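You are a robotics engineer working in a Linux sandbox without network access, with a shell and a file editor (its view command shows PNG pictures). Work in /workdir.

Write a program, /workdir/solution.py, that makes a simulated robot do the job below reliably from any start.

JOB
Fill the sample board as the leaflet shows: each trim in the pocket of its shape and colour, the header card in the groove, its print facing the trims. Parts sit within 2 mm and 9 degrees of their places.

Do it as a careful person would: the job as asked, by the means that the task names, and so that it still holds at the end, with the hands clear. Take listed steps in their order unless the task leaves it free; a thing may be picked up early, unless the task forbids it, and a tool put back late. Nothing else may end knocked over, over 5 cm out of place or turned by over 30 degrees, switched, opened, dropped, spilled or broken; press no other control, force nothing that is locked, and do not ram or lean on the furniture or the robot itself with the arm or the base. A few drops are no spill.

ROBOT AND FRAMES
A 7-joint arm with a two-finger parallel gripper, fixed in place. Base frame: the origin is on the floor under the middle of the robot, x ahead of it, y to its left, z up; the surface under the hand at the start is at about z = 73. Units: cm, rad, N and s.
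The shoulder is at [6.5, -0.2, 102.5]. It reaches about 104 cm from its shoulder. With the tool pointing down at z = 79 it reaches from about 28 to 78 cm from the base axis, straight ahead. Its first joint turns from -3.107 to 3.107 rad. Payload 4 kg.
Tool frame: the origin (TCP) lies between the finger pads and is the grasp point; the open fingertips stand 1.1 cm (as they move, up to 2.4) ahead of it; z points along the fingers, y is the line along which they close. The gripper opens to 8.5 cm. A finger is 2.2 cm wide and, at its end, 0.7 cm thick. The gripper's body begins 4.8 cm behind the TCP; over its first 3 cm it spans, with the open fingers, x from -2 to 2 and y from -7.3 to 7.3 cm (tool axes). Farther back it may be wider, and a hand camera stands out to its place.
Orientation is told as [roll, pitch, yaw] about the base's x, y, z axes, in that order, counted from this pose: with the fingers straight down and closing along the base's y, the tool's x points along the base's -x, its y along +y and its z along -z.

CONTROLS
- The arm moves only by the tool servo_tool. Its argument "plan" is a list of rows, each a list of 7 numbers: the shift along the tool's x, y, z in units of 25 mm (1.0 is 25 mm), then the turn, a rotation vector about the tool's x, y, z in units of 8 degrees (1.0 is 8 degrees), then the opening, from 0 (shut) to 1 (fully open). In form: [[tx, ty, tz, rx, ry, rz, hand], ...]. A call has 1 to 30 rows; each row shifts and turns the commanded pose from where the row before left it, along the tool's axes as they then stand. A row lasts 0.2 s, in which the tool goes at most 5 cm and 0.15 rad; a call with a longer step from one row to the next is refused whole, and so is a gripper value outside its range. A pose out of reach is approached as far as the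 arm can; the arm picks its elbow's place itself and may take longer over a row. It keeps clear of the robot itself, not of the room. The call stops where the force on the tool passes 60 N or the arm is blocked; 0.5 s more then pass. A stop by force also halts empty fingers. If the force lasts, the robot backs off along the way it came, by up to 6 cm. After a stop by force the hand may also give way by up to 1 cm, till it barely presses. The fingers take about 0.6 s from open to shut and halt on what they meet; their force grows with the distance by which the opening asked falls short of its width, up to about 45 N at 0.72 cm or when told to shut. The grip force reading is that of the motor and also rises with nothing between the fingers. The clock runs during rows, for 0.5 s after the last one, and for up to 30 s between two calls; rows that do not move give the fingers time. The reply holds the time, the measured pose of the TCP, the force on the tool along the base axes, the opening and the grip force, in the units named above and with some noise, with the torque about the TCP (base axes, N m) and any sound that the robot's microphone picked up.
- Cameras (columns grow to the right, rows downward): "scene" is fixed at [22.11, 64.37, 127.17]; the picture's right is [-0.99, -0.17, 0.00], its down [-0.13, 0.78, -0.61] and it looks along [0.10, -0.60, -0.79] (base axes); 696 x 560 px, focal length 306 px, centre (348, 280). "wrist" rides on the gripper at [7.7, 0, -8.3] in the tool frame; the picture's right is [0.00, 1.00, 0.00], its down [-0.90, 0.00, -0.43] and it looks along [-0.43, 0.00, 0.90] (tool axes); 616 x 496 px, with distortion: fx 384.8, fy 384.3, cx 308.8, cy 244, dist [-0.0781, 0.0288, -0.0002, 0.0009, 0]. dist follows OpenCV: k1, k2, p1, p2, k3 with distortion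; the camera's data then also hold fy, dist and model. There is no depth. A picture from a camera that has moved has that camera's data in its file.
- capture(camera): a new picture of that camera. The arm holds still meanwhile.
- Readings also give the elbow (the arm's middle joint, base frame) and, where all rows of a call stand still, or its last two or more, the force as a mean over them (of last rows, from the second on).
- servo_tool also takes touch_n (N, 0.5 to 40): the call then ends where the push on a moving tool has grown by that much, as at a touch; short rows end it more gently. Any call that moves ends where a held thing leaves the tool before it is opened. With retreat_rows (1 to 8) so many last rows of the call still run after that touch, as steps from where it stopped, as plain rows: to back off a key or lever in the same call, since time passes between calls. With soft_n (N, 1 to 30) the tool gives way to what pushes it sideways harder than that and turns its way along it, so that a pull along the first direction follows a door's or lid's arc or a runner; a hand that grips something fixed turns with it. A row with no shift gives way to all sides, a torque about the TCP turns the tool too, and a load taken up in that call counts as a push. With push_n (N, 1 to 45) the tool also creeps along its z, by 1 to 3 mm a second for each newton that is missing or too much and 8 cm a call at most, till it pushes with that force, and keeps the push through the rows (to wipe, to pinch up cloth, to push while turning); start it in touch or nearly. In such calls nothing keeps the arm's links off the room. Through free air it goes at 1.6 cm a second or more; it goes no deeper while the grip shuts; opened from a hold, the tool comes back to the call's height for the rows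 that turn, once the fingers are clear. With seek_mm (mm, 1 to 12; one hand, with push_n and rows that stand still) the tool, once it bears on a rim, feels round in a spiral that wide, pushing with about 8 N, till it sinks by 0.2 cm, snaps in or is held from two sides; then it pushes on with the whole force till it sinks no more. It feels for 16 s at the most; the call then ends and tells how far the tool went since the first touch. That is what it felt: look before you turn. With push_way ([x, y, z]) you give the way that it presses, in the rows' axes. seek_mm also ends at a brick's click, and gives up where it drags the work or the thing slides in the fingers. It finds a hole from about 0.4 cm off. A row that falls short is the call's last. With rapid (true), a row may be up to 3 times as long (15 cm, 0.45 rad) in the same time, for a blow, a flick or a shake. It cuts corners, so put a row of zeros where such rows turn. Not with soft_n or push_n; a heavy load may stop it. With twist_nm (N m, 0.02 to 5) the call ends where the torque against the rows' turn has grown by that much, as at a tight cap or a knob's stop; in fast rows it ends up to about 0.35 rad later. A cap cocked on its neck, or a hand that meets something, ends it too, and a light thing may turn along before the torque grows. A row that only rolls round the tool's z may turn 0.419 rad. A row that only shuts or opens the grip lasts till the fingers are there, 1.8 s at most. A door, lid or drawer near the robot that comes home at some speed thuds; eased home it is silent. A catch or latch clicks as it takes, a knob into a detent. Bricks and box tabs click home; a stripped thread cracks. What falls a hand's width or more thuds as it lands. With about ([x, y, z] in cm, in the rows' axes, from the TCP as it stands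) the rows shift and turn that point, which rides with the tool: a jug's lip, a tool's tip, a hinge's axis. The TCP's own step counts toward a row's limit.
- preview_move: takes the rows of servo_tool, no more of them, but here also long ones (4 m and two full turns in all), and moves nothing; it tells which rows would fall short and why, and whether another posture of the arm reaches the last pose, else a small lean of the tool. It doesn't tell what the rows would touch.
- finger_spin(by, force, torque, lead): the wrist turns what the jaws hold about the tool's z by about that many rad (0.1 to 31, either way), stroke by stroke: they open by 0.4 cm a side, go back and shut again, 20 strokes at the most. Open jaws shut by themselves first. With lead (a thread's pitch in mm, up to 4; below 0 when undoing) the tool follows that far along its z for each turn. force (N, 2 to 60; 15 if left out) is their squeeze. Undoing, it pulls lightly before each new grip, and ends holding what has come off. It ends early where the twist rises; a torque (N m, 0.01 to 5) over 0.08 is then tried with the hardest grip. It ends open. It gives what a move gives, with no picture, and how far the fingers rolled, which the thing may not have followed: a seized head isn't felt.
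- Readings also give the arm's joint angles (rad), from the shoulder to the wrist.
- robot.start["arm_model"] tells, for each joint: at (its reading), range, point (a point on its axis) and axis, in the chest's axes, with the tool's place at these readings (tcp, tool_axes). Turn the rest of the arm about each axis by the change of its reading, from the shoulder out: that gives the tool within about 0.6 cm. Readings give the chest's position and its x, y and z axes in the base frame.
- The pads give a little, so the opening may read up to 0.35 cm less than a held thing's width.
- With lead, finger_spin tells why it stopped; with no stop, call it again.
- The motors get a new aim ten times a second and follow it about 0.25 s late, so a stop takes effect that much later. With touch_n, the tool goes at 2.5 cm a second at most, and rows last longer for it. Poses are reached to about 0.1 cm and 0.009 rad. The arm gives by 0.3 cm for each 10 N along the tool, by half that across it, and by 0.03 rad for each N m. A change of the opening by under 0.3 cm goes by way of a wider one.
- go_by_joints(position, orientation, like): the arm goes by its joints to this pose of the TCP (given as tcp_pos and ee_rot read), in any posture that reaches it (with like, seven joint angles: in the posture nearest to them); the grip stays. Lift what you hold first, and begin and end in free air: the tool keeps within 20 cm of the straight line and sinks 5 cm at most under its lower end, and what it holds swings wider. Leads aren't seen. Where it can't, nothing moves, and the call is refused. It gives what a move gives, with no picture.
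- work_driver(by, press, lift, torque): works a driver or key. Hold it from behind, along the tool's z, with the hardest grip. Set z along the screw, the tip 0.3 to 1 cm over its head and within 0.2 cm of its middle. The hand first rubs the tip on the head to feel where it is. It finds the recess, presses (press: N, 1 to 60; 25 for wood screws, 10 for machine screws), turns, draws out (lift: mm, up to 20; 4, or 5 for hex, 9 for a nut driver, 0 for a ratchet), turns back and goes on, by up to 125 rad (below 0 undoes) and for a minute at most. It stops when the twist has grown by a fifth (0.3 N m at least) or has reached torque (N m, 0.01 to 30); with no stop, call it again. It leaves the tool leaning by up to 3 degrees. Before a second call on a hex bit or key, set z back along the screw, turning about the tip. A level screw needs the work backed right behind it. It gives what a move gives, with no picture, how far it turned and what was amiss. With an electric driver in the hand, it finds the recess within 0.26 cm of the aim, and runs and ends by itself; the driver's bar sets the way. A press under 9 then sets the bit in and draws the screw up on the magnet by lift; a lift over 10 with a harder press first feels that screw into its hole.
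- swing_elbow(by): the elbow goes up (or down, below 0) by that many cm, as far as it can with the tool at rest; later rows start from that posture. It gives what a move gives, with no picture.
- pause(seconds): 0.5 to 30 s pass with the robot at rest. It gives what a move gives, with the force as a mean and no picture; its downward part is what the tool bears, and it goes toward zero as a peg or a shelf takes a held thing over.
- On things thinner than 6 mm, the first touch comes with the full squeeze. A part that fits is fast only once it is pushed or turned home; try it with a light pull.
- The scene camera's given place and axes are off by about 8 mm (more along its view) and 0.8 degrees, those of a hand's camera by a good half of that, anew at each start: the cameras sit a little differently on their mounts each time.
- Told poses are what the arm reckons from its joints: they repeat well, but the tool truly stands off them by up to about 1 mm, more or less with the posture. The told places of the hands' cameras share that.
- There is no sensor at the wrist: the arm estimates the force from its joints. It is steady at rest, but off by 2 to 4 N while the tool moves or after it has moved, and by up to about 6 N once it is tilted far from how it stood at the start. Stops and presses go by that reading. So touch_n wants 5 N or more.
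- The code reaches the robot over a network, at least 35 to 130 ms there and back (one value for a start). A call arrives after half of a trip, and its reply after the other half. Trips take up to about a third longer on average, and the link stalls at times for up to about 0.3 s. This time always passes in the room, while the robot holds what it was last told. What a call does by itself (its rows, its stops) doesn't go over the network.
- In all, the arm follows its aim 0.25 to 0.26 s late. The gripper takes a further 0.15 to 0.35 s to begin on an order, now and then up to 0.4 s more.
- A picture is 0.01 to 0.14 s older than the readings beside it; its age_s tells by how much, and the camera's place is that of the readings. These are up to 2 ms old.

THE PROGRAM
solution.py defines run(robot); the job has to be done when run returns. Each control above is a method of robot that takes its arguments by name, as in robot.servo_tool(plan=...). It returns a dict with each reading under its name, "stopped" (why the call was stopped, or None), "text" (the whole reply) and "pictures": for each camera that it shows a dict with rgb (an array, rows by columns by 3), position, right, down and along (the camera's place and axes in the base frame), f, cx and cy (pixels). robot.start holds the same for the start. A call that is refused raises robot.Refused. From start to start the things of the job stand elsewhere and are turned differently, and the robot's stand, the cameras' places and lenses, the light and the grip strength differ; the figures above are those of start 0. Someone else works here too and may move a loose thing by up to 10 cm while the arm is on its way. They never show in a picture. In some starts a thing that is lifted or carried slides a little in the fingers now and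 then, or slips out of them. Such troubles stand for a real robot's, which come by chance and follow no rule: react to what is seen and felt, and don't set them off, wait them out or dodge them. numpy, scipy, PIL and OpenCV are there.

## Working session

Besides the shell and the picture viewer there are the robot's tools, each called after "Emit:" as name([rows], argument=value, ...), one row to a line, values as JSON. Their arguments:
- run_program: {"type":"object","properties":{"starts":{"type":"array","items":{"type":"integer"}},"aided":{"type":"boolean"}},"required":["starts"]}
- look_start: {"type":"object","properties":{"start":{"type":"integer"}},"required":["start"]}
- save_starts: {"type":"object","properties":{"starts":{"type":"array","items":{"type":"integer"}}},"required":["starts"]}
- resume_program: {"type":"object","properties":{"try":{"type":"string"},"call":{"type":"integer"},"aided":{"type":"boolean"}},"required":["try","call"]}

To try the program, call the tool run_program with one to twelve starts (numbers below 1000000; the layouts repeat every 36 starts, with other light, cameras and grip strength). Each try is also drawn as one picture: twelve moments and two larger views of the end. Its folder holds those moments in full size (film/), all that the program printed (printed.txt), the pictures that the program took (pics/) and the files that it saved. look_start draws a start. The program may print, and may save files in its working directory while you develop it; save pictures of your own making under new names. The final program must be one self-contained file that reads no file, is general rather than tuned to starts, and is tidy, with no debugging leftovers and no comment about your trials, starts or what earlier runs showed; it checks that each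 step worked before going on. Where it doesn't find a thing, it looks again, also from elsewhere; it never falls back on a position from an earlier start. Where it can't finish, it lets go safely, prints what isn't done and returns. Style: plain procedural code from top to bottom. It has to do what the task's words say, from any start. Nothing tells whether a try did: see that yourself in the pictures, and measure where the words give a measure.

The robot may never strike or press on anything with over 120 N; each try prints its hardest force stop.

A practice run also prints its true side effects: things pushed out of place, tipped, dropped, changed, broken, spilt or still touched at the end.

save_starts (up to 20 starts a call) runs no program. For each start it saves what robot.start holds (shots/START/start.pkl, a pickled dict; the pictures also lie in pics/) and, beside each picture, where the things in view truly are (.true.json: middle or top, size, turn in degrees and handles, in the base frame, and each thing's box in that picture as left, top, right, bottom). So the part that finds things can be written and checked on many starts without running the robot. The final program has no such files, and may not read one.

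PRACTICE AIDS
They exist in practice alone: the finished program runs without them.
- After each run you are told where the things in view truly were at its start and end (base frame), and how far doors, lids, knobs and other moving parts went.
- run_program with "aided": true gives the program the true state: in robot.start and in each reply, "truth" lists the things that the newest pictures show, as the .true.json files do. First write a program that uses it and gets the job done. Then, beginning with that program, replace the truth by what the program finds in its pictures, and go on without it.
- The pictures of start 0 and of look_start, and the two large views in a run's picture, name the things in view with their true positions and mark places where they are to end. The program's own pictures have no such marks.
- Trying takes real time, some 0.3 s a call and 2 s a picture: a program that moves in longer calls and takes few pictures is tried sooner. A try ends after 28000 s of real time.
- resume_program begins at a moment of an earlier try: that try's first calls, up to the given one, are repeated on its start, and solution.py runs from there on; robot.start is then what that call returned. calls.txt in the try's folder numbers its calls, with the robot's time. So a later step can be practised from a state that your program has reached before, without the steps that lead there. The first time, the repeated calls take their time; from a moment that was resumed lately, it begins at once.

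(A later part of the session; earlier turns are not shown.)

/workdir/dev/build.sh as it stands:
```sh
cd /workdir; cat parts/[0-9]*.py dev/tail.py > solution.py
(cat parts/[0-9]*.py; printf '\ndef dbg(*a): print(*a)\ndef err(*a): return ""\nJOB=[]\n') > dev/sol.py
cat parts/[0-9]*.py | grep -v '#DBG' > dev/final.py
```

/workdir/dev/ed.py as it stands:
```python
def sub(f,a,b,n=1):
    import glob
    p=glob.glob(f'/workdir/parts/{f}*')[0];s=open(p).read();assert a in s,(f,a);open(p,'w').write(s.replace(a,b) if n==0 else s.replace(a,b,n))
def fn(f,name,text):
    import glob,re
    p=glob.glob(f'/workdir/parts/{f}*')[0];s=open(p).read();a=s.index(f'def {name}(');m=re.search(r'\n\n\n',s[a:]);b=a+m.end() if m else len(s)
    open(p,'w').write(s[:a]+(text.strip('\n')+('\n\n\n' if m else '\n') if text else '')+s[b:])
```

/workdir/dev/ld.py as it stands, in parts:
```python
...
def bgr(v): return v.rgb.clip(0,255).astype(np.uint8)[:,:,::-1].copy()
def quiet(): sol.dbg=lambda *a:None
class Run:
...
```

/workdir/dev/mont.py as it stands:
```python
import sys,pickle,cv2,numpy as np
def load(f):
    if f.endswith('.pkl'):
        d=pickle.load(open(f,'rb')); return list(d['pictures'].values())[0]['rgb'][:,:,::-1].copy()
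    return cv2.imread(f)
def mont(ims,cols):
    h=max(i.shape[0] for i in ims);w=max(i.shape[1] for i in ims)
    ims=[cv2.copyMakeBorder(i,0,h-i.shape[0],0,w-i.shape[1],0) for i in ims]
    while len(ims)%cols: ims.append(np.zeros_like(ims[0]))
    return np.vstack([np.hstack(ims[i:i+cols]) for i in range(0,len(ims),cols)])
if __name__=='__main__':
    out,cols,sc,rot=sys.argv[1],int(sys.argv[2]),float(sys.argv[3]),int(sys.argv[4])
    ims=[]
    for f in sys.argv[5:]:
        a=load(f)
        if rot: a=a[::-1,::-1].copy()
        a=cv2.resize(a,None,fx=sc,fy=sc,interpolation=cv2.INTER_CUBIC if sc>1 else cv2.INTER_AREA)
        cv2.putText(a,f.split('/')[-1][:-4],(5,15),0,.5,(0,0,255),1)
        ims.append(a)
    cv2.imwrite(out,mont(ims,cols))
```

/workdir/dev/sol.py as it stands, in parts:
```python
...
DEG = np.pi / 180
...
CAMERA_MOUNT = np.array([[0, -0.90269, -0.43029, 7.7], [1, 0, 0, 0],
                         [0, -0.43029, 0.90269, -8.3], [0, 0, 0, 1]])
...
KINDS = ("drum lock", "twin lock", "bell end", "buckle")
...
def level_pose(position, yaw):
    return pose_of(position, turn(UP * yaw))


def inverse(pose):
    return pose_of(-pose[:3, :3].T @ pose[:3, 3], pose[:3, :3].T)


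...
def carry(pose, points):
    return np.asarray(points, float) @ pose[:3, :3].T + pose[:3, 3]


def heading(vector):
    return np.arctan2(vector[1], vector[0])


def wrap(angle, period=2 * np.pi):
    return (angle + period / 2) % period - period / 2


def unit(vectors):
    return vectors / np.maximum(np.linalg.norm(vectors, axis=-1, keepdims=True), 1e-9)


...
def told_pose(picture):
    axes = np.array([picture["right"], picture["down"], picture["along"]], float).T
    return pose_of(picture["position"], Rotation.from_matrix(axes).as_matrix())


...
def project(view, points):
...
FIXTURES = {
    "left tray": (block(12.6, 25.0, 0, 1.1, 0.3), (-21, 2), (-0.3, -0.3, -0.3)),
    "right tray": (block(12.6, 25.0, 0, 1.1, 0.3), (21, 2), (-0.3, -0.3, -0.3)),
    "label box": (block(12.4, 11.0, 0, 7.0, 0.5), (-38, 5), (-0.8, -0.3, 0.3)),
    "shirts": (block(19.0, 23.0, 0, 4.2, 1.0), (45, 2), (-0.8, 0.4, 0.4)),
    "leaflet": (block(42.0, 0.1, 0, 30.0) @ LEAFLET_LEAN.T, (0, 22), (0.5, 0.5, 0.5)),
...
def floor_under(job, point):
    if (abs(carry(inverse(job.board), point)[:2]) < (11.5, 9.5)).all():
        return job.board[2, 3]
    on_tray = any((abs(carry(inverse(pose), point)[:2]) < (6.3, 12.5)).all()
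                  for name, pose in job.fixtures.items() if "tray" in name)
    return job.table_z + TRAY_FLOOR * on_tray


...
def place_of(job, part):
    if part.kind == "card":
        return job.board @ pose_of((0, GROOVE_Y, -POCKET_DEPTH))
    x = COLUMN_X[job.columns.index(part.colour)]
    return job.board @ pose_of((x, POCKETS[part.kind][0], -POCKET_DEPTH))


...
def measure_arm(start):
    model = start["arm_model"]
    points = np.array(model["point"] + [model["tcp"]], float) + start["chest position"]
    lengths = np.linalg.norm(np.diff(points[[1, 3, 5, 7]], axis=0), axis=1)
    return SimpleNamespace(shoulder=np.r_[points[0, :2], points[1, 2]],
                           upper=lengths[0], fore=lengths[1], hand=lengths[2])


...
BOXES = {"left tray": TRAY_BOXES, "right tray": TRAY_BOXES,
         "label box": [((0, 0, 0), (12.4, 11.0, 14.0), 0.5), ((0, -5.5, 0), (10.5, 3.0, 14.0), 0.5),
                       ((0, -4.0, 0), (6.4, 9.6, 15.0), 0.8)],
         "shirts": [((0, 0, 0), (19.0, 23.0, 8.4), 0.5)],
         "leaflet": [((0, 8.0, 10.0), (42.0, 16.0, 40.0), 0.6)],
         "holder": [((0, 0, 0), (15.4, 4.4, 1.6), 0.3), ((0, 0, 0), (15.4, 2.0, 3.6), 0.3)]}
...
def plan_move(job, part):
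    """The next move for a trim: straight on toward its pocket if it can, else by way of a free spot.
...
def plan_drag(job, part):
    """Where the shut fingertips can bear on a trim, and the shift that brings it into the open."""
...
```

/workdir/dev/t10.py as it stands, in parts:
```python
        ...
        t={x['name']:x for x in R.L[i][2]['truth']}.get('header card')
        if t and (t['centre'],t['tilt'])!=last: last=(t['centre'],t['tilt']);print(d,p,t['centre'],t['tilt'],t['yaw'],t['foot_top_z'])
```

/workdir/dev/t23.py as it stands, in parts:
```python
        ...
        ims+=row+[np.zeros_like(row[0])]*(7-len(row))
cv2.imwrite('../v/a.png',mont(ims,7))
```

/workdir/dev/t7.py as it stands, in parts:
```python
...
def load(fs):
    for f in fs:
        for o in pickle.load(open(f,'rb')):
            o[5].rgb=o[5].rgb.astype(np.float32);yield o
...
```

View /workdir/runs/018_start18/film.png

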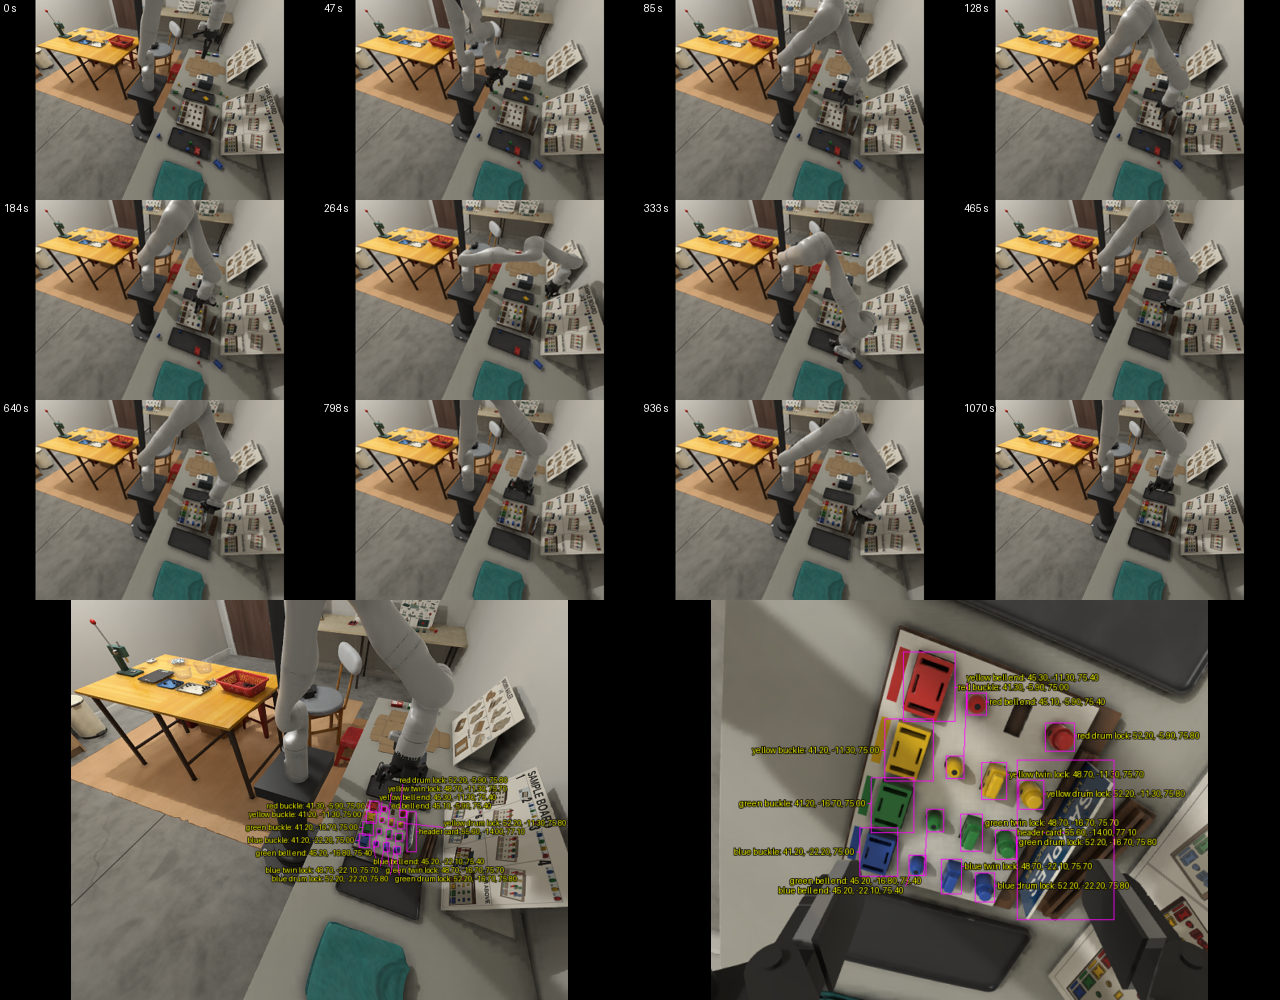

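```bash
cd /workdir/dev && grep "PLAN\|DRAG" ../runs/018_start23/dbg.txt | cut -c1-130 | awk 'NR<=36 || NR%4==0'; grep "^c.* card" ../runs/018_start23/dbg.txt | head -1; grep -A4 "PLAN red twin" ../runs/018_start18/dbg.txt | head -6| cut -c1-160;  grep -A4 "PLAN red buckle" ../runs/018_start21/dbg.txt | head -6| cut -c1-160; grep "^c.* card" ../runs/018_start18/dbg.txt | head -1
cat > t26.py <<'E'
from ld import *
quiet()
ims=[]
for r,ps in (('018_start18',(9,33,78)),('018_start21',(12,63,64))):
    R=Run(r)
    for p in ps:
        im=bgr(R(p)[1]);cv2.putText(im,f'{r} p{p}',(3,14),0,.5,(0,0,255),1);ims.append(cv2.resize(im,None,fx=.8,fy=.8,interpolation=cv2.INTER_AREA))
cv2.imwrite('../v/a.png',mont(ims,3))
E
python t26.py
```

```text
c34 p14 PLAN red drum lock 68.200 [22.066 -5.115 -1.4  ] 1.000 (True 1.092 1.800 0.000)
c48 p19 PLAN red drum lock 96.200 [22.261 -4.819 -1.758] 1.000 (False -3.041 1.800 0.000)
c66 p25 PLAN red drum lock 133.700 [19.638 -4.295 -1.717] 1.000 (True 1.831 1.800 0.000)
c80 p29 PLAN yellow drum lock 160.200 [-33.639  -5.036  -1.657] 1.000 (True 42.924 1.800 10.000)
c94 p34 PLAN yellow drum lock 185.400 [-34.594  -4.578  -2.707] 0.975 None
c94 p34 PLAN green drum lock 185.400 [29.004 10.401 -1.657] 1.000 (True 1.266 1.800 0.000)
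c111 p38 PLAN blue drum lock 220.300 [20.728 10.1   -1.293] 1.000 (True 1.177 1.800 0.000)
c125 p43 PLAN blue drum lock 243.900 [20.948 10.391 -1.717] 1.000 (False -2.877 1.800 0.000)
c143 p49 PLAN blue drum lock 280.400 [19.775  9.601 -1.658] 1.000 (True 1.608 1.800 0.000)
c157 p54 PLAN blue drum lock 306.400 [19.735  9.55  -1.658] 1.000 (False -3.146 1.800 0.000)
c175 p60 PLAN blue drum lock 342.900 [19.778  9.53  -1.658] 1.000 (True 1.609 1.800 0.000)
c189 p65 PLAN blue drum lock 369.200 [19.699  9.456 -1.658] 1.000 (False -3.142 1.800 0.000)
c207 p71 PLAN blue drum lock 404.900 [19.751  9.539 -1.627] 1.000 (True 1.901 1.800 0.000)
c224 p75 PLAN red twin lock 440.700 [-3.016 18.708 -1.67 ] 1.000 (True 2.700 2.600 10.000)
c238 p80 PLAN red twin lock 463.400 [-3.685 19.39  -1.67 ] 1.000 (False -1.594 2.600 20.000)
c252 p85 PLAN red twin lock 488.200 [-3.581 19.509 -1.67 ] 1.000 (False 6.944 2.600 20.000)
c266 p90 PLAN red twin lock 515.100 [-3.338 19.717 -1.67 ] 1.000 (False -0.716 2.600 20.000)
c280 p95 PLAN red twin lock 540.800 [-3.232 19.83  -1.67 ] 1.000 (True 9.295 2.600 -20.000)
c283 p96 PLAN red twin lock 552.600 [-3.316 19.332 -1.67 ] 1.000 (True 7.889 2.600 -20.000)
c297 p101 PLAN red twin lock 577.500 [-3.301 19.928 -1.67 ] 1.000 (False 2.370 2.600 20.000)
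c311 p106 PLAN red twin lock 604.900 [-4.33  20.255 -1.916] 0.990 (False 12.315 2.600 25.000)
c325 p111 PLAN red twin lock 632.800 [-4.769 20.241 -1.67 ] 1.000 (False 15.541 2.600 25.000)
c339 p116 PLAN red twin lock 656.800 [-4.448 20.425 -1.67 ] 1.000 (False 27.125 2.600 25.000)
c353 p121 PLAN red twin lock 680.900 [-4.05  20.831 -1.67 ] 1.000 None
c353 p121 DRAG 5.777 [ 2.009 -3.459  0.   ] 25.000
c364 p124 PLAN red twin lock 710.000 [-4.01  20.441 -1.762] 0.841 None
c364 p124 DRAG 44.010 [ 2.009 -3.459  0.   ] -30.000
c375 p127 PLAN yellow twin lock 740.400 [-9.582 18.589 -1.67 ] 1.000 (True 2.433 2.600 10.000)
c389 p132 PLAN yellow twin lock 767.200 [-8.398 19.241 -1.67 ] 1.000 (False -0.358 2.600 20.000)
c403 p137 PLAN yellow twin lock 792.500 [-8.402 19.222 -1.67 ] 1.000 (False 7.603 2.600 20.000)
c417 p142 PLAN yellow twin lock 817.900 [-9.616 19.428 -1.67 ] 1.000 (False -1.654 2.600 20.000)
c431 p147 PLAN yellow twin lock 844.700 [-9.682 19.459 -1.67 ] 1.000 (False 6.120 2.600 20.000)
c445 p152 PLAN yellow twin lock 872.900 [-9.734 19.478 -1.67 ] 1.000 (False -1.851 2.600 20.000)
c459 p157 PLAN yellow twin lock 901.100 [-9.713 19.555 -1.67 ] 1.000 (False 6.308 2.600 20.000)
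c473 p162 PLAN yellow twin lock 929.500 [-9.532 19.639 -1.67 ] 1.000 (False -1.436 2.600 20.000)
c487 p167 PLAN yellow twin lock 957.300 [-9.573 19.674 -1.67 ] 1.000 (False 6.851 2.600 20.000)
c543 p187 PLAN green twin lock 1068.100 [-17.553  17.088  -1.67 ] 1.000 (True 2.634 2.600 10.000)
c607 p209 PLAN green twin lock 1200.800 [-20.583   9.746  -1.599] 1.000 (True 1.511 2.600 0.000)
c670 p229 PLAN blue twin lock 1320.800 [ 21.08  -15.694  -2.663] 0.983 (False -1.776 2.600 0.000)
c737 p250 PLAN red bell end 1450.800 [  6.671 -17.874  -1.693] 1.000 (True 1.262 1.500 0.000)
c784 p265 PLAN yellow bell end 1543.200 [-17.877   3.986  -1.233] 1.000 (True 1.430 1.500 0.000)
c844 p285 PLAN green bell end 1662.800 [-33.189 -12.098  -1.956] 0.999 (False -3.321 1.500 0.000)
c34 p14 card [51.729 41.674 74.778] 0.384 {'left tray': array([-20.66,   1.69]), 'right tray': array([19.6 ,  1.61]), 'label box': array([-37.609,   4.389]), 'shirts': array([44.792, -0.294]), 'leaflet': array([-0.21, 21.25]), 'holder': array([-2.448, 14.174])}
c91 p31 PLAN red twin lock 163.200 [-33.589  -4.595  -1.817] 1.000 None
c91 p31 PLAN yellow twin lock 163.200 [-24.702  -3.799  -1.417] 1.000 (True 1.635 2.600 0.000)
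c93 p32 see 0.974 [ 0.067 -0.012] 1.213 err [ 0.03 -0.12 -0.08] tilt 0
c96 p33 see 0.881 [-0.041  0.035] 0.458 err [-0.01 -0.09 -0.08] tilt 0
c97 p33 closed 2.590 [-1.0, -0.2, -0.5]
--
c201 p62 PLAN red buckle 333.900 [25.225 24.668 -1.828] 1.000 None
c201 p62 PLAN yellow buckle 333.900 [ -6.886 -16.225  -1.828] 1.000 (True 1.136 4.400 0.000)
c203 p63 see 0.992 [-0.029 -0.074] 0.089 err [ 0.02  0.02 -0.03] tilt 0
c206 p64 see 0.984 [-0.016 -0.005] 0.179 err [ 0.01  0.01 -0.03] tilt 0
c207 p64 closed 4.410 [-1.3, -0.3, 4.0]
--
c33 p14 card [ 62.308 -17.301  73.718] 0.512 {'left tray': array([-20.6 ,   2.09]), 'right tray': array([20.88,  2.  ]), 'label box': array([-37.698,   4.904]), 'shirts': array([45.273,  1.41 ]), 'leaflet': array([ 0.979, 20.601]), 'holder': array([ 3.018, 15.804])}
```

View /workdir/v/a.png

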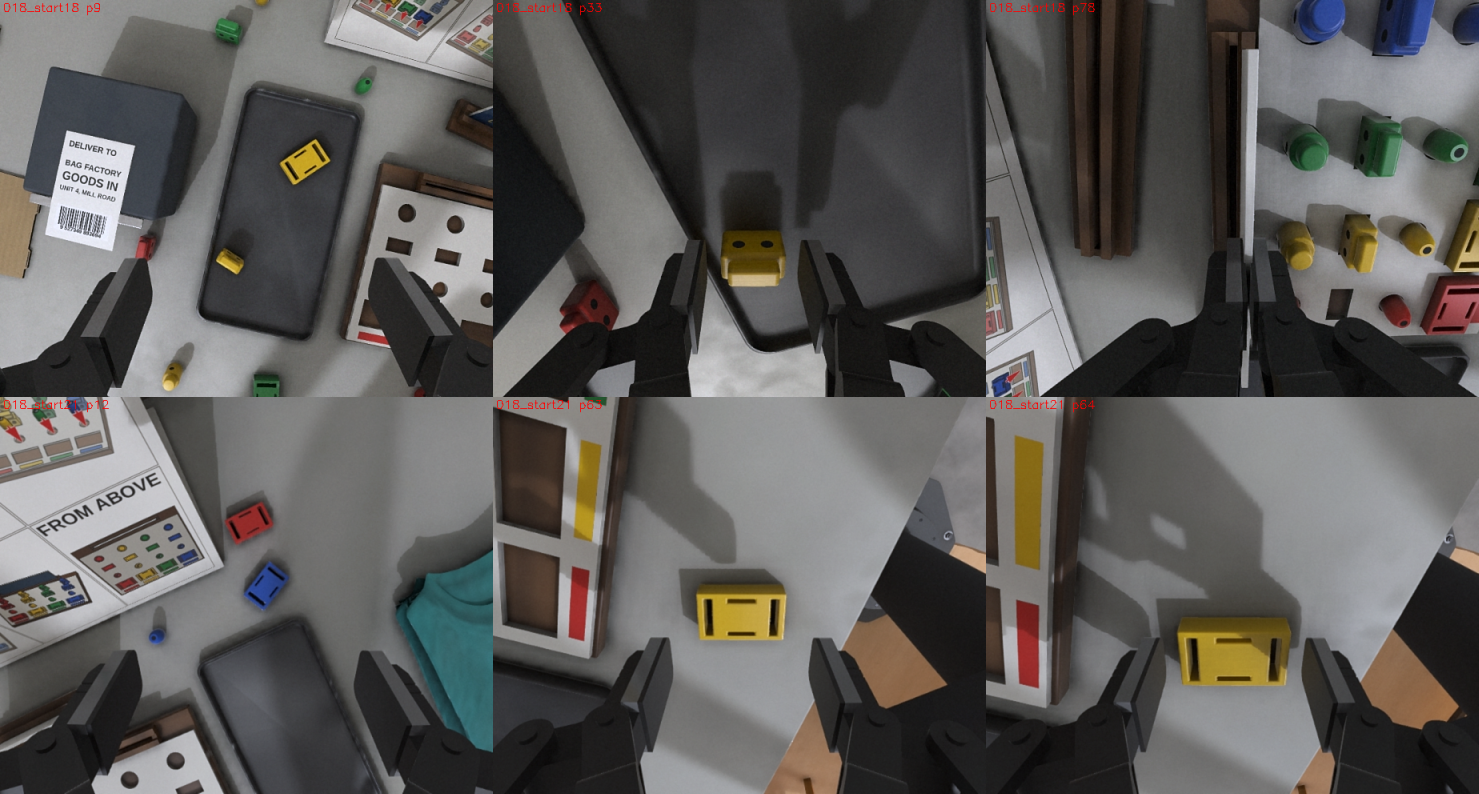

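```bash
cd /workdir/dev && head -7 ../runs/018_start23/dbg.txt | cut -c1-250; for d in ../runs/01[1238]*; do echo $(basename $d) $(grep -m1 calib $d/dbg.txt | cut -d' ' -f4-) $(grep -m1 " face" $d/dbg.txt| cut -d' ' -f3-); done; python - <<'E'
import pickle
L=pickle.load(open('/workdir/runs/018_start23/log.pkl','rb'))
for i in range(11,19):
    n,kw,r=L[i];print(i,n,len(kw.get('plan',[])),kw.get('touch_n'),r.get('tcp_pos'),r.get('contact_force'),r.get('opening'),r.get('stopped'),r.get('time'))
E
cat ../parts/20_board.py | sed -n '/^def rim_edges/,$p'; grep -n "^def " ../parts/20_board.py
```

```text
c2 p1 find 0.849 [43.  30.2 74.8]
c12 p6 calib [ 7.787 -0.013 -8.283] [43.315 30.479 74.8  ] 5 0.040
c15 p6 STOP stopped in row 7: the force on the tool changed by as much a 2.389 0.005 [-0.7, -1.8, 2.5] 0.000 [0.099, 1.035, -1.038, 1.705, 1.026, 1.042, 1.445]
c16 p6 face 0.978 [-1.7, 0.0, -0.5] 0.161
c21 p8 STOP None 9.889 0.093 [-1.4, -1.6, 0.6] 8.520 [-1.571, -0.134, -2.653, 2.138, -0.278, 0.468, 0.358]
c34 p14 card [51.729 41.674 74.778] 0.384 {'left tray': array([-20.66,   1.69]), 'right tray': array([19.6 ,  1.61]), 'label box': array([-37.609,   4.389]), 'shirts': array([44.792, -0.294]), 'leaflet': array([-0.21, 21.25]), 'holder': array([-2.448
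c34 p14 spot red bell end 5 -7.968 0.707 [35.256 13.239 73.978] 1.000 True
011_start10 [ 7.372 0.133 -8.17 ] [43.267 30.596 74.8 ] 5 0.032 face -0.022 [-1.5, 1.0, -0.7] 0.032
011_start13 [ 8.076 -0.183 -8.326] [46.805 41.212 74.8 ] 5 0.033 face -0.052 [-1.2, -1.4, -3.1] 0.034
011_start14 [ 7.115 0.542 -7.559] [ 47.215 -18.969 74.8 ] 5 0.034 face 0.028 [-1.0, 0.2, 0.9] 0.034
011_start17 [ 6.967 0.386 -8.041] [47.257 40.96 74.8 ] 5 0.058 face 0.008 [0.8, -0.4, -1.3] 0.058
011_start22 [ 7.735 -0.221 -7.905] [46.774 34.06 74.8 ] 5 0.042 face -0.082 [0.9, -0.1, 0.5] 0.042
011_start3 [ 7.108 0.474 -8.022] [47.244 -4.004 74.8 ] 5 0.053 face -0.092 [0.8, 2.0, 1.1] 0.053
012_start0 [ 7.392 0.045 -7.923] [50.317 30.56 74.8 ] 5 0.037 face -0.052 [-1.1, -0.1, 0.1] 0.038
012_start1 [ 7.555 0.053 -7.77 ] [53.882 27.054 74.8 ] 5 0.054 face -0.062 [0.8, -0.3, -1.0] 0.054
012_start13 [ 8.076 -0.199 -8.33 ] [46.805 41.216 74.8 ] 5 0.031 face -0.042 [0.8, -0.3, -2.9] 0.030
012_start2 [ 7.721 0.224 -8.802] [43.299 37.537 74.8 ] 5 0.052 face -0.032 [0.5, 0.3, 0.4] 0.052
012_start4 [ 7.663 0.406 -8.533] [43.153 37.677 74.8 ] 5 0.038 face -0.052 [0.8, -0.2, 0.9] 0.038
012_start5 [ 7.883 0.113 -8.083] [53.869 34.185 74.8 ] 5 0.039 face 0.138 [1.3, -0.8, -1.4] 0.034
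013_start11 [ 8.1 0.007 -9.062] [47.266 -9.072 74.8 ] 5 0.039 face -0.002 [0.2, -0.1, 1.7] 0.039
013_start12 [ 7.613 0.131 -8.496] [52.206 25.983 74.8 ] 5 0.021 face -0.022 [0.0, -0.7, 0.6] 0.023
013_start15 [ 7.605 -0.004 -8.593] [42.226 36.053 74.8 ] 5 0.030 face 0.028 [0.0, -1.0, 0.9] 0.031
013_start16 [ 8.134 0.015 -7.925] [39.677 34.086 74.8 ] 5 0.030 face -0.072 [0.8, 0.5, -2.8] 0.030
013_start6 [ 7.881 -0.078 -8.182] [43.265 37.649 74.8 ] 5 0.027 face -0.052 [0.3, -0.2, 0.6] 0.027
013_start8 [ 7.697 -0.144 -7.711] [39.73 34.116 74.8 ] 5 0.039 face -0.042 [-1.6, -2.4, -1.7] 0.039
018_start15 [ 7.595 0.011 -8.6 ] [42.219 36.055 74.8 ] 5 0.038 face 0.028 [0.1, -0.6, 0.9] 0.038
018_start18 [ 7.829 -0.521 -8.077] [ 47.135 -14.077 74.8 ] 5 0.020 face -0.082 [-1.1, -0.2, -1.1] 0.023
018_start19 [ 7.366 0.065 -7.338] [36.129 37.608 74.8 ] 5 0.035 face -0.072 [0.3, -0.3, 2.4] 0.035
018_start20 [ 7.563 0.004 -8.208] [ 47.212 -14.011 74.8 ] 5 0.047 face -0.052 [0.4, -1.3, 0.9] 0.047
018_start21 [ 7.732 -0.011 -8.337] [50.373 30.645 74.8 ] 5 0.036 face -0.032 [-2.4, -0.9, 2.8] 0.036
018_start23 [ 7.787 -0.013 -8.283] [43.315 30.479 74.8 ] 5 0.040 face 0.978 [-1.7, 0.0, -0.5] 0.161
11 servo_tool 16 None [41.88, 30.38, 87.36] [0.0, 1.0, 1.5] 8.52 None 27.8
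12 capture 0 None None None None None None
13 servo_tool 7 None [43.16, 30.29, 78.7] [-0.8, 1.0, -0.9] 0.0 None 30.8
14 servo_tool 3 None [43.16, 30.3, 78.71] [-1.6, 1.1, -0.4] 0.0 None 32.0
15 servo_tool 30 5 [43.2, 30.31, 78.2] [-0.7, -1.8, 2.5] 0.0 stopped in row 7: the force on the tool changed by as much as was asked; the commanded pose now lies on the row's line, as far along as the tool got 34.0
16 servo_tool 3 None [43.15, 30.28, 84.3] [-1.7, 0.0, -0.5] 0.0 None 35.3
17 servo_tool 25 None [32.26, 20.04, 96.21] [-1.4, -1.4, -0.2] 8.52 None 41.9
18 capture 0 None None None None None None
3:def board_pattern(points):
16:def detail(image):
20:def spot_board(view, face_z, middle=(50.0, 0.0), span=(45.0, 75.0), yaws=range(0, 360, 4)):
44:def rectangle_rim(x, y, length, width, spacing, outward=1):
56:def board_rims():
72:def white_edges(view, pose, rims, reach):
89:def edge_misses(view, pose, edges):
94:def fit_rims(view, pose, rims=BOARD_RIMS, reaches=(8, 4, 2)):
115:def camera_over_board(view, guess):
128:def calibrate(sights, board):
141:def column_colours(views, board):
```

```bash
cd /workdir/dev && cat > t27.py <<'E'
from ld import *
quiet()
lay={};best=[]
for d in sorted(glob.glob('/workdir/runs/01[01238]*')):
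    r=d.split('/')[-1];n=int(r.split('start')[1])
    try: R=Run(r);job=SimpleNamespace(**pickle.loads(R.L[R.cap[15]][2]['job']))
    except Exception as e: print(r,e);continue
    T={}
    for x in R.L:
        for t in x[2].get('truth') or []: T.setdefault(t['name'],t)
    lay[n]=(job,T)
    if n==23 or not hasattr(job,'mount'): continue
    lb=job.fixtures['label box']
    for p in range(2,len(R.cap)):
        pic=R.L[R.cap[p]][2]['pictures']['wrist'];cam=told_pose(pic);q=carry(inverse(cam),carry(lb,(0,-6,4)))
        if q[2]>5 and abs(q[0]/q[2])<.65 and abs(q[1]/q[2])<.5:
            e=carry(inverse(lb),cam[:3,3])-(0,-6,4);best.append((unit(e)[2],r,p,e))
pickle.dump(lay,open('lay.pkl','wb'))
S=7;im=np.full((64*S,120*S,3),255,np.uint8)
def px(p): return (int((p[0]+60)*S),int((36-p[1])*S))
names=set()
for n,(job,T) in lay.items():
    B=inverse(job.board)
    for name,pose in job.fixtures.items():
        sh=FIXTURES[name][0];h=cv2.convexHull(np.array([px(p) for p in carry(B@pose,sh)]));cv2.polylines(im,[h],True,(200,200,200))
for n,(job,T) in lay.items():
    B=inverse(job.board)
    for name,t in T.items():
        k=[k for k in KINDS if name.endswith(k)]
        if k: cv2.circle(im,px(carry(B,t['centre'])),3,[(0,0,255),(0,160,0),(255,0,0),(0,0,0)][KINDS.index(k[0])],-1)
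        elif name not in names: names.add(name);print(name,carry(B,t['centre']),t['size'],t.get('foot_top_z'))
print([(n,*carry(inverse(j.board),j.arm.shoulder)[:2].round().astype(int)) for n,(j,T) in sorted(lay.items())])
best.sort(key=lambda b:b[0]);ims=[];seen=set()
for b in best:
    if b[1] in seen or b[3][1]>2: continue
    seen.add(b[1]);print(b);v=Run(b[1])(b[2])[1];ims.append(cv2.resize(bgr(v),None,fx=.68,fy=.68,interpolation=cv2.INTER_AREA))
    if len(ims)==4:break
cv2.imwrite('../v/a.png',mont([im,mont(ims,2)],2))
E
python t27.py
```

```text
header card [ 0.78 14.39  1.67] [14.0, 0.3, 5.5] [73.8, 79.3]
sample board [ 0.03  0.09 -0.63] [23.0, 19.0, 2.4] [73.0, 75.4]
sample board leaflet [-2.18 30.38 11.47] [42.0, 19.3, 26.5] [73.0, 99.5]
black trim tray [20.83  1.86 -1.33] [12.6, 25.0, 1.1] [73.0, 74.1]
address label [-37.47   0.45   5.67] [6.0, 9.0, 0.0] [80.4, 80.6]
card holder [ 0.78 14.39 -0.93] [16.0, 3.6, 1.8] [73.0, 74.8]
label feeder [-37.48   4.32   1.95] [12.0, 11.8, 7.5] [73.0, 80.5]
folded teal t-shirt [44.81  1.64  1.36] [18.9, 22.9, 2.1] [75.1, 77.2]Traceback (most recent call last):
  File "/workdir/dev/t27.py", line 31, in <module>
    elif name not in names: names.add(name);print(name,carry(B,t['centre']),t['size'],t.get('foot_top_z'))
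                                                                            ~^^^^^^^^
KeyError: 'size'
```

View /workdir/v/a.png

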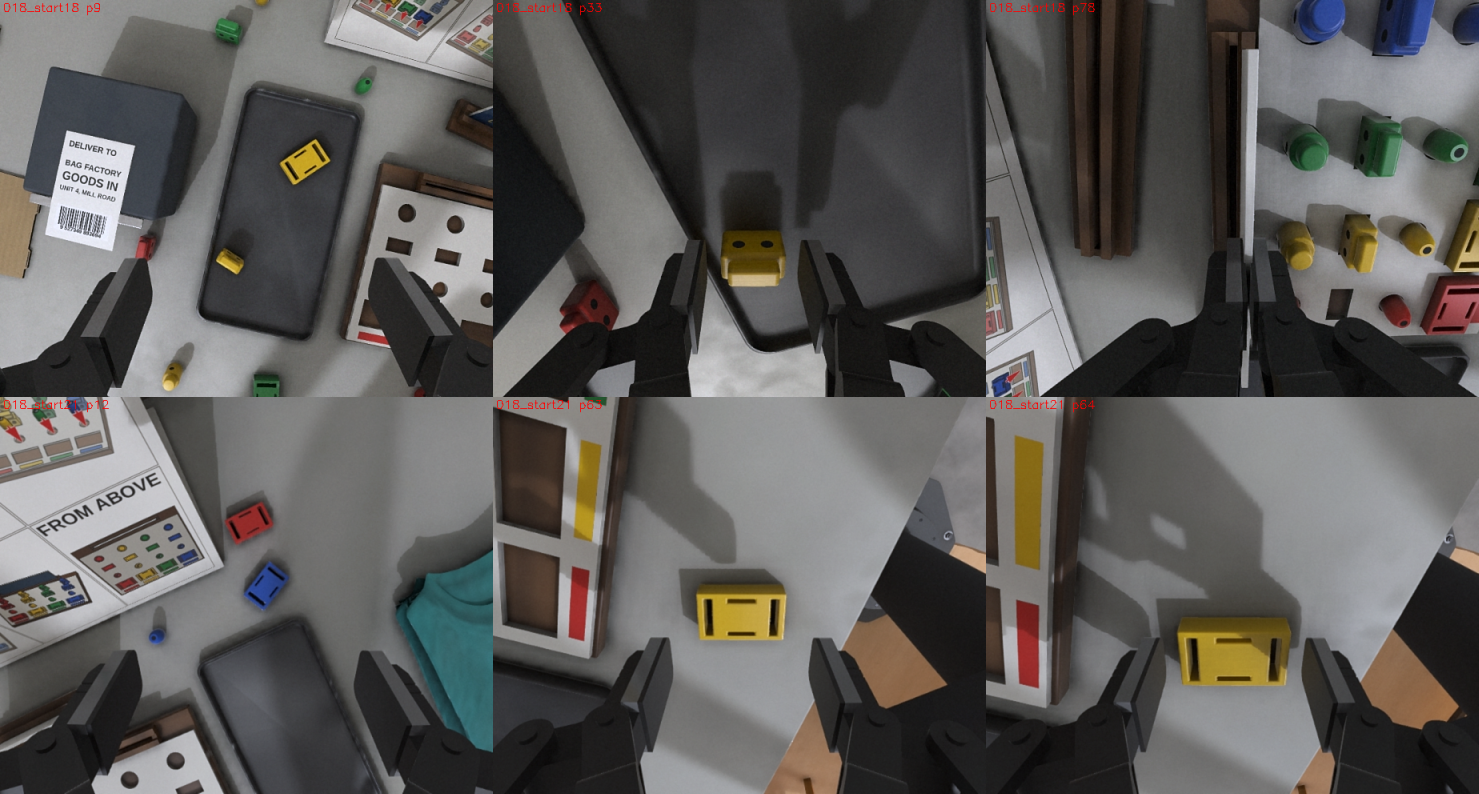

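```bash
cd /workdir/dev && sed -i "s/t\['size'\],t.get/t.get('size'),t.get/" t27.py && python t27.py | tail -n +9
```

```text
brown mailer right inner wall [-49.55  -5.95  -1.73] None None
[(0, -10, -53), (1, -15, -53), (2, 0, -53), (3, -4, -41), (4, 1, -53), (5, -10, -58), (6, 0, -53), (7, -10, -48), (8, 1, -48), (9, -10, -48), (10, -5, -48), (11, -9, -41), (12, 26, -46), (13, 0, -58), (14, -19, -41), (15, 36, -36), (16, 0, -48), (17, 41, -41), (18, -14, -41), (19, 6, -48), (20, -14, -41), (21, -10, -53), (22, -5, -53), (23, -5, -48)]
(0.4738733249025826, '013_start8', 93, array([17.63,  1.33,  9.51]))
(0.5321530935666439, '012_start5', 35, array([  9.96, -11.39,   9.51]))
(0.5453278683788687, '012_start1', 39, array([ 10.7 , -11.4 ,  10.17]))
(0.7120373646578916, '010_start3', 77, array([  2.29, -14.99,  15.38]))
```

View /workdir/v/a.png

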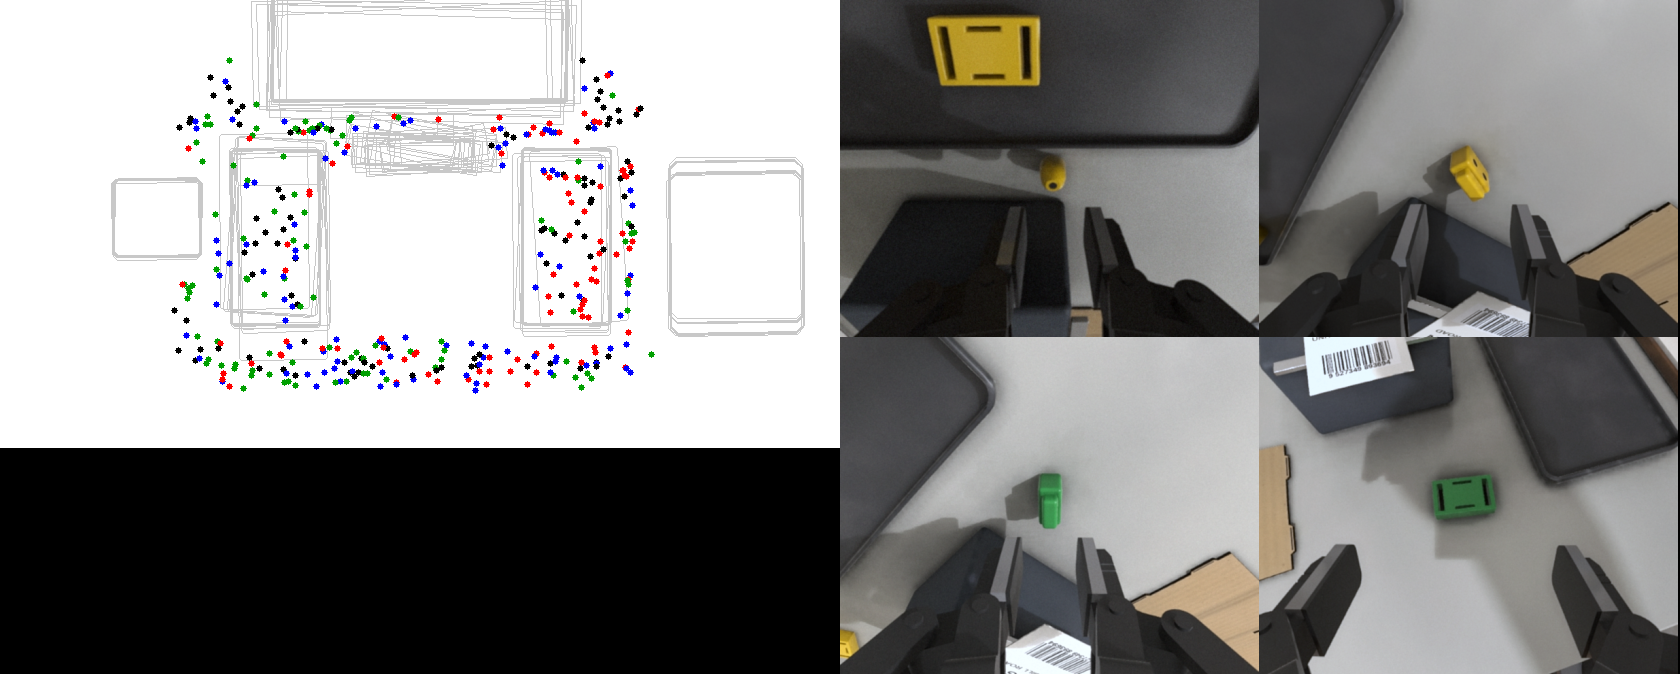

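```bash
cd /workdir/dev && cat > t28.py <<'E'
from ld import *
quiet()
lay=pickle.load(open('lay.pkl','rb'))
def dist(pose,half,p):
    q=abs(carry(inverse(pose),p)[:2])-half
    return np.linalg.norm(np.maximum(q,0))+min(q.max(),0)
C={}
for n,(job,T) in sorted(lay.items()):
    s='%2d'%n
    d=glob.glob(f'/workdir/runs/01[01238]*start{n}')[-1];L=pickle.load(open(d+'/log.pkl','rb'))
    tr=[t for x in L for t in x[2].get('truth') or [] if 'tray' in t['name']]
    for f,name in (('leaflet','sample board leaflet'),('label box','label feeder'),('label box','address label'),('holder','card holder'),('left tray',0),('right tray',0)):
        t=T.get(name) if name else min(tr,key=lambda t:np.linalg.norm(t['centre']-job.fixtures[f][:3,3]))
        s+=' | %5.2f %5.2f %4.1f'%(*carry(inverse(job.fixtures[f]),t['centre'])[:2],wrap(t['yaw']-heading(job.fixtures[f][:,0])/DEG,180)) if t else ' |'+' '*17
    print(s)
    for name,t in T.items():
        k=[k for k in KINDS if name.endswith(k)]
        if not k or n==23: continue
        C.setdefault((k[0],'far'),[]).append(-np.hypot(*(t['centre']-job.arm.shoulder)[:2]))
        C.setdefault((k[0],'near'),[]).append(np.hypot(*(t['centre']-job.arm.shoulder)[:2]))
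        for nm in ('sample board leaflet','label feeder','address label','card holder','sample board','folded teal t-shirt'):
            if nm in T: C.setdefault((k[0],nm),[]).append(dist(level_pose(T[nm]['centre'],T[nm]['yaw']*DEG),np.array(T[nm]['size'][:2])/2,t['centre']))
        ds=[dist(level_pose(u['centre'],u['yaw']*DEG),np.array(u['size'][:2])/2,t['centre']) for u in tr]
        C.setdefault((k[0],'tray in' if min(ds)<0 else 'tray'),[]).append(abs(min(ds)))
        C.setdefault((k[0],'trim'),[]).append(min(np.hypot(*np.subtract(u['centre'],t['centre'])[:2]) for m,u in T.items() if m!=name and m.endswith(KINDS)))
for w in sorted({k[1] for k in C}): print(w,*[np.sort(C[k,w])[:3].round(1) for k in KINDS])
print(job.arm,L[0][2]['arm_model']['range'])
E
python t28.py
```

```text
Traceback (most recent call last):
  File "/workdir/dev/t28.py", line 13, in <module>
    t=T.get(name) if name else min(tr,key=lambda t:np.linalg.norm(t['centre']-job.fixtures[f][:3,3]))
                               ~~~^^^^^^^^^^^^^^^^^^^^^^^^^^^^^^^^^^^^^^^^^^^^^^^^^^^^^^^^^^^^^^^^^^^
ValueError: min() iterable argument is empty
```

```bash
cd /workdir/dev && sed -i "s/job.fixtures\[f\]\[:3,3\]))/job.fixtures[f][:3,3]),default=None)/; s/for u in tr\]/for u in tr]+[99]/" t28.py && python t28.py
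```

```text
 0 |                  |                  |                  |                  |                  |                 
 1 | -0.02  9.43 -0.1 |  0.31 -0.53 -0.9 |  0.18 -4.28 -0.9 | -0.04 -0.00  0.3 |  0.05 -0.34  0.1 | -0.10 -0.26  0.0
 2 |                  |                  |                  |                  |                  |                 
 3 |                  |                  |                  |                  |                  |                 
 4 |                  |  0.10 -0.48  0.0 |  0.03 -4.23  0.0 |  0.01  0.18  0.4 | -0.11 -0.24 -0.0 |  0.00 -0.25  0.1
 5 |  0.02  9.34  0.1 |  0.34 -0.54 -1.3 |  0.25 -4.36 -1.3 |                  | -0.05 -0.37 -0.5 |  0.02 -0.40  0.2
 6 |                  |                  |                  |                  |                  |                 
 7 |                  |  0.02 -0.61 -0.5 | -0.08 -4.35 -0.5 |  0.00  0.11 -0.0 | -0.25 -0.31 -0.2 | -0.15 -0.27 -0.2
 8 | -0.06  9.46 -0.1 | -0.09 -0.59  0.5 | -0.06 -4.41  0.5 |  0.41 -0.51  0.1 | -0.06 -0.33 -0.1 | -0.23 -0.30  0.4
 9 |                  |                  |                  |                  |                  |                 
10 |                  |                  |                  |                  |                  |                 
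11 |                  |                  |                  |                  |                  |                 
12 |                  |                  |                  |                  |                  |                 
13 |                  |                  |                  |                  |                  |                 
14 |  0.06  9.47 -0.3 |                  |  0.20 -4.28  0.1 | -0.07  0.12 -0.4 | -0.17 -0.23  0.4 | -0.02 -0.23  1.2
15 | -0.02  9.43  0.1 |  0.10 -0.53 -1.2 |  0.02 -4.33 -1.2 |  0.16  0.06  0.2 | -0.14 -0.32 -0.3 | -0.18 -0.33 -0.4
16 |                  |                  |                  |                  |                  |                 
17 |                  |                  |                  |                  |                  |                 
18 |                  |                  |                  |                  |                  |                 
19 |                  |                  |                  |                  |                  |                 
20 |                  |                  |                  |                  |                  |                 
21 |                  |  0.11 -0.64 -1.0 |  0.04 -4.46 -1.0 | -0.08  0.03  0.6 | -0.06 -0.37 -0.6 | -0.06 -0.39  0.3
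22 |                  |                  |                  |                  |                  |                 
23 |                  |                  |                  |                  |                  |                 
address label [ 9.7 10.7 15.3] [1.8 2.1 2.5] [ 5.7  9.7 10.6] [10.9 12.4 14.3]
card holder [3.5 3.6 5.2] [ 4.7  6.1 11.1] [3.2 4.  5.4] [4.7 6.7 7. ]
far [-85.9 -80.4 -79.5] [-82.1 -81.6 -79.6] [-80.1 -77.7 -76.3] [-85.7 -85.1 -84.4]
folded teal t-shirt [ 6.3  6.4 11.5] [ 5.3  5.8 12.6] [ 9.  12.7 16.9] [ 5.2  5.5 12.1]
label feeder [ 4.4 11.8 12.4] [2.6 2.7 3.3] [2.7 6.6 6.7] [7.8 8.9 9.4]
near [24.4 27.6 27.6] [25.8 26.  27.9] [24.4 27.6 29.8] [23.8 24.4 28.2]
sample board [2.9 5.1 5.1] [4.6 4.9 4.9] [3.9 4.1 5.3] [4.3 5.3 5.5]
sample board leaflet [3.9 4.1 4.7] [3.  3.7 5. ] [3.6 4.  8.9] [3.9 4.3 5.4]
tray [1.4 1.8 1.8] [2.  2.5 2.9] [1.6 1.7 2.5] [2.5 3.  3.3]
tray in [1.5 2.2 2.6] [1.3 1.9 4.2] [2.  2.3 2.3] [2.4 3.2 3.3]
trim [3.7 3.9 4.2] [3.9 4.2 4.2] [3.7 3.9 3.9] [4.9 5.2 5.3]
namespace(shoulder=array([  5.97,   0.02, 102.49]), upper=42.074872548826576, fore=31.44262393630659, hand=30.950025848131375) [[-3.05433, 3.05433], [-2.19911, 2.19911], [-3.05433, 3.05433], [0.03491, 2.53073], [-3.05433, 3.05433], [-2.04204, 2.04204], [-3.05433, 3.05433]]
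```

```bash
cd /workdir/dev && cat > mc.py <<'E'
from ld import *
from multiprocessing import Pool
import copy
quiet()
lay=pickle.load(open('lay.pkl','rb'));lay.pop(23)
def dist(pose,mid,half,p):
    q=abs(carry(inverse(pose),p)[:2]-mid)-half
    return np.linalg.norm(np.maximum(q,0))+min(q.max(),0)
def case(seed):
    rng=np.random.default_rng(seed)
    n=rng.choice(sorted(lay));job=copy.deepcopy(lay[n][0]);i=rng.integers(16);part=job.parts[i]
    job.mount=CAMERA_MOUNT
    for q in job.parts: q.misses=0
    for q in job.parts[:i]: q.pose=place_of(job,q);q.seated=True
    r={'drum lock':1.1,'twin lock':1.4,'bell end':1.0,'buckle':2.4}[part.kind];F=job.fixtures
    while 1:
        b=np.array([rng.uniform(-35.5,32.5),rng.uniform(-20,28.5),-1.8]);p=carry(job.board,b)
        if not 23.5<np.hypot(*(p-job.arm.shoulder)[:2])<86.5: continue
        if min(dist(F['leaflet'],(0,9.4),(21,9.65),p),dist(F['label box'],(0,-.55),(6,5.9),p),dist(F['holder'],(0,0),(8,1.8),p),dist(job.board,(0,0),(11.5,9.5),p),dist(F['shirts'],(0,0),(9.5,11.5),p))<r+1.2: continue
        if dist(F['label box'],(0,-4.3),(3,4.5),p)<r-.4: continue
        if min(abs(dist(F[t],(0,0),(6.3,12.5),p)+.25) for t in('left tray','right tray'))<r+.6: continue
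        if any(q is not part and q.pose is not None and np.hypot(*(q.pose[:3,3]-p)[:2])<r+(3.7 if q.kind=='buckle' else 2.5) for q in job.parts[:-1]): continue
        break
    p[2]=floor_under(job,p);yaw=rng.uniform(0,180);part.pose=level_pose(p,yaw*DEG+heading(job.board[:,0]))
    return job,part,(seed,n,part.kind,b[:2].round(1),round(yaw),round(np.hypot(*(p-job.arm.shoulder)[:2])))
def one(seed):
    job,part,info=case(seed);t=time.time();m=plan_move(job,part);d=None;alone=None
    if m is None or m.cost>25:
        d=plan_drag(job,part)
    t=time.time()-t
    if m is None:
        for q in job.parts[:-1]:
            if q is not part: q.pose=place_of(job,q);q.seated=True
        alone=plan_move(job,part)
    return info,m and round(m.cost,1),m and m.final,d and round(d.cost,1),alone and round(alone.cost,1),round(t,1)
if __name__=='__main__':
    if sys.argv[1]=='hard': seeds=[o[0][0] for o in pickle.load(open('mc.pkl','rb')) if o[1] is None or o[1]>12]
    else: seeds=range(int(sys.argv[1]))
    O=Pool(2).map(one,seeds,1)
    if sys.argv[1]!='hard': pickle.dump(O,open('mc.pkl','wb'))
    print(len(O),'none',sum(o[1] is None for o in O),'no drag either',sum(o[1] is None and o[3] is None for o in O),'>12',sum(o[1] is not None and o[1]>12 for o in O),'>25',sum(o[1] is not None and o[1]>25 for o in O),'detour',sum(o[2] is False for o in O),'tmax',max(o[5] for o in O))
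    for o in O:
        if o[1] is None: print(*o[0],'drag',o[3],'alone',o[4])
E
export OMP_NUM_THREADS=1 OPENBLAS_NUM_THREADS=1; time timeout 570 python mc.py 1600
```

```text
1600 none 10 no drag either 6 >12 13 >25 3 detour 63 tmax 3.9
187 13 twin lock [-32.4  13.1] 88 78 drag None alone None
591 0 twin lock [-24.7  25.6] 7 80 drag 3.4 alone None
593 22 bell end [23.5 26.9] 44 85 drag None alone None
658 10 drum lock [-34.2  12.4] 97 67 drag 0.9 alone None
707 7 bell end [-33.   -4.4] 91 49 drag None alone None
954 20 twin lock [22.9 27.3] 174 78 drag None alone None
1128 13 buckle [-33.9  14.9] 25 81 drag None alone None
1287 4 bell end [-33.3  13.2] 1 74 drag 26.5 alone None
1337 12 buckle [-22.9  24.7] 170 86 drag None alone None
1495 14 twin lock [-32.8  -5. ] 63 39 drag 16.1 alone None
real	8m4.774s
user	11m52.383s
sys	0m59.962s
```

```bash
cd /workdir/dev && cat > e.py <<'E'
from ed import *
sub('60','''[((0, 0, 0), (12.4, 11.0, 14.0), 0.5), ((0, -5.5, 0), (10.5, 3.0, 14.0), 0.5),
                       ((0, -4.0, 0), (6.4, 9.6, 15.0), 0.8)],''','''[((0, 0, 0), (12.2, 11.0, 15.0), 0.5), ((0, -5.5, 0), (9.0, 2.0, 15.0), 0.5),
                       ((0, -4.4, 0), (6.2, 9.0, 15.2), 0.6)],''')
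E
python e.py; sh build.sh; cat > t29.py <<'E'
from ld import *
quiet()
ims=[]
for r,p in (('018_start18',9),('010_start3',77),('018_start18',33),('018_start20',10)):
    R=Run(r);job=R(max(p,15))[0];v=R(p)[1];im=bgr(v)
    for name in ('label box','left tray'):
        for mid,size,_ in BOXES[name][name=='left tray':]:
            for z in (0,size[2]/2):
                P=np.array([(mid[0]+a*size[0]/2,mid[1]+b*size[1]/2,z) for a,b in((1,1),(1,-1),(-1,-1),(-1,1),(1,1))])
                P=np.vstack([np.linspace(a,b,40) for a,b in zip(P,P[1:])])
                for q in project(v,carry(job.fixtures[name],P)): cv2.circle(im,tuple(q.clip(-99,2000).round().astype(int)),0,(0,255,255) if z else (0,0,255),-1)
    ims.append(im)
cv2.imwrite('../v/a.png',mont(ims,2))
E
python t29.py
```

```text
(no output)
```

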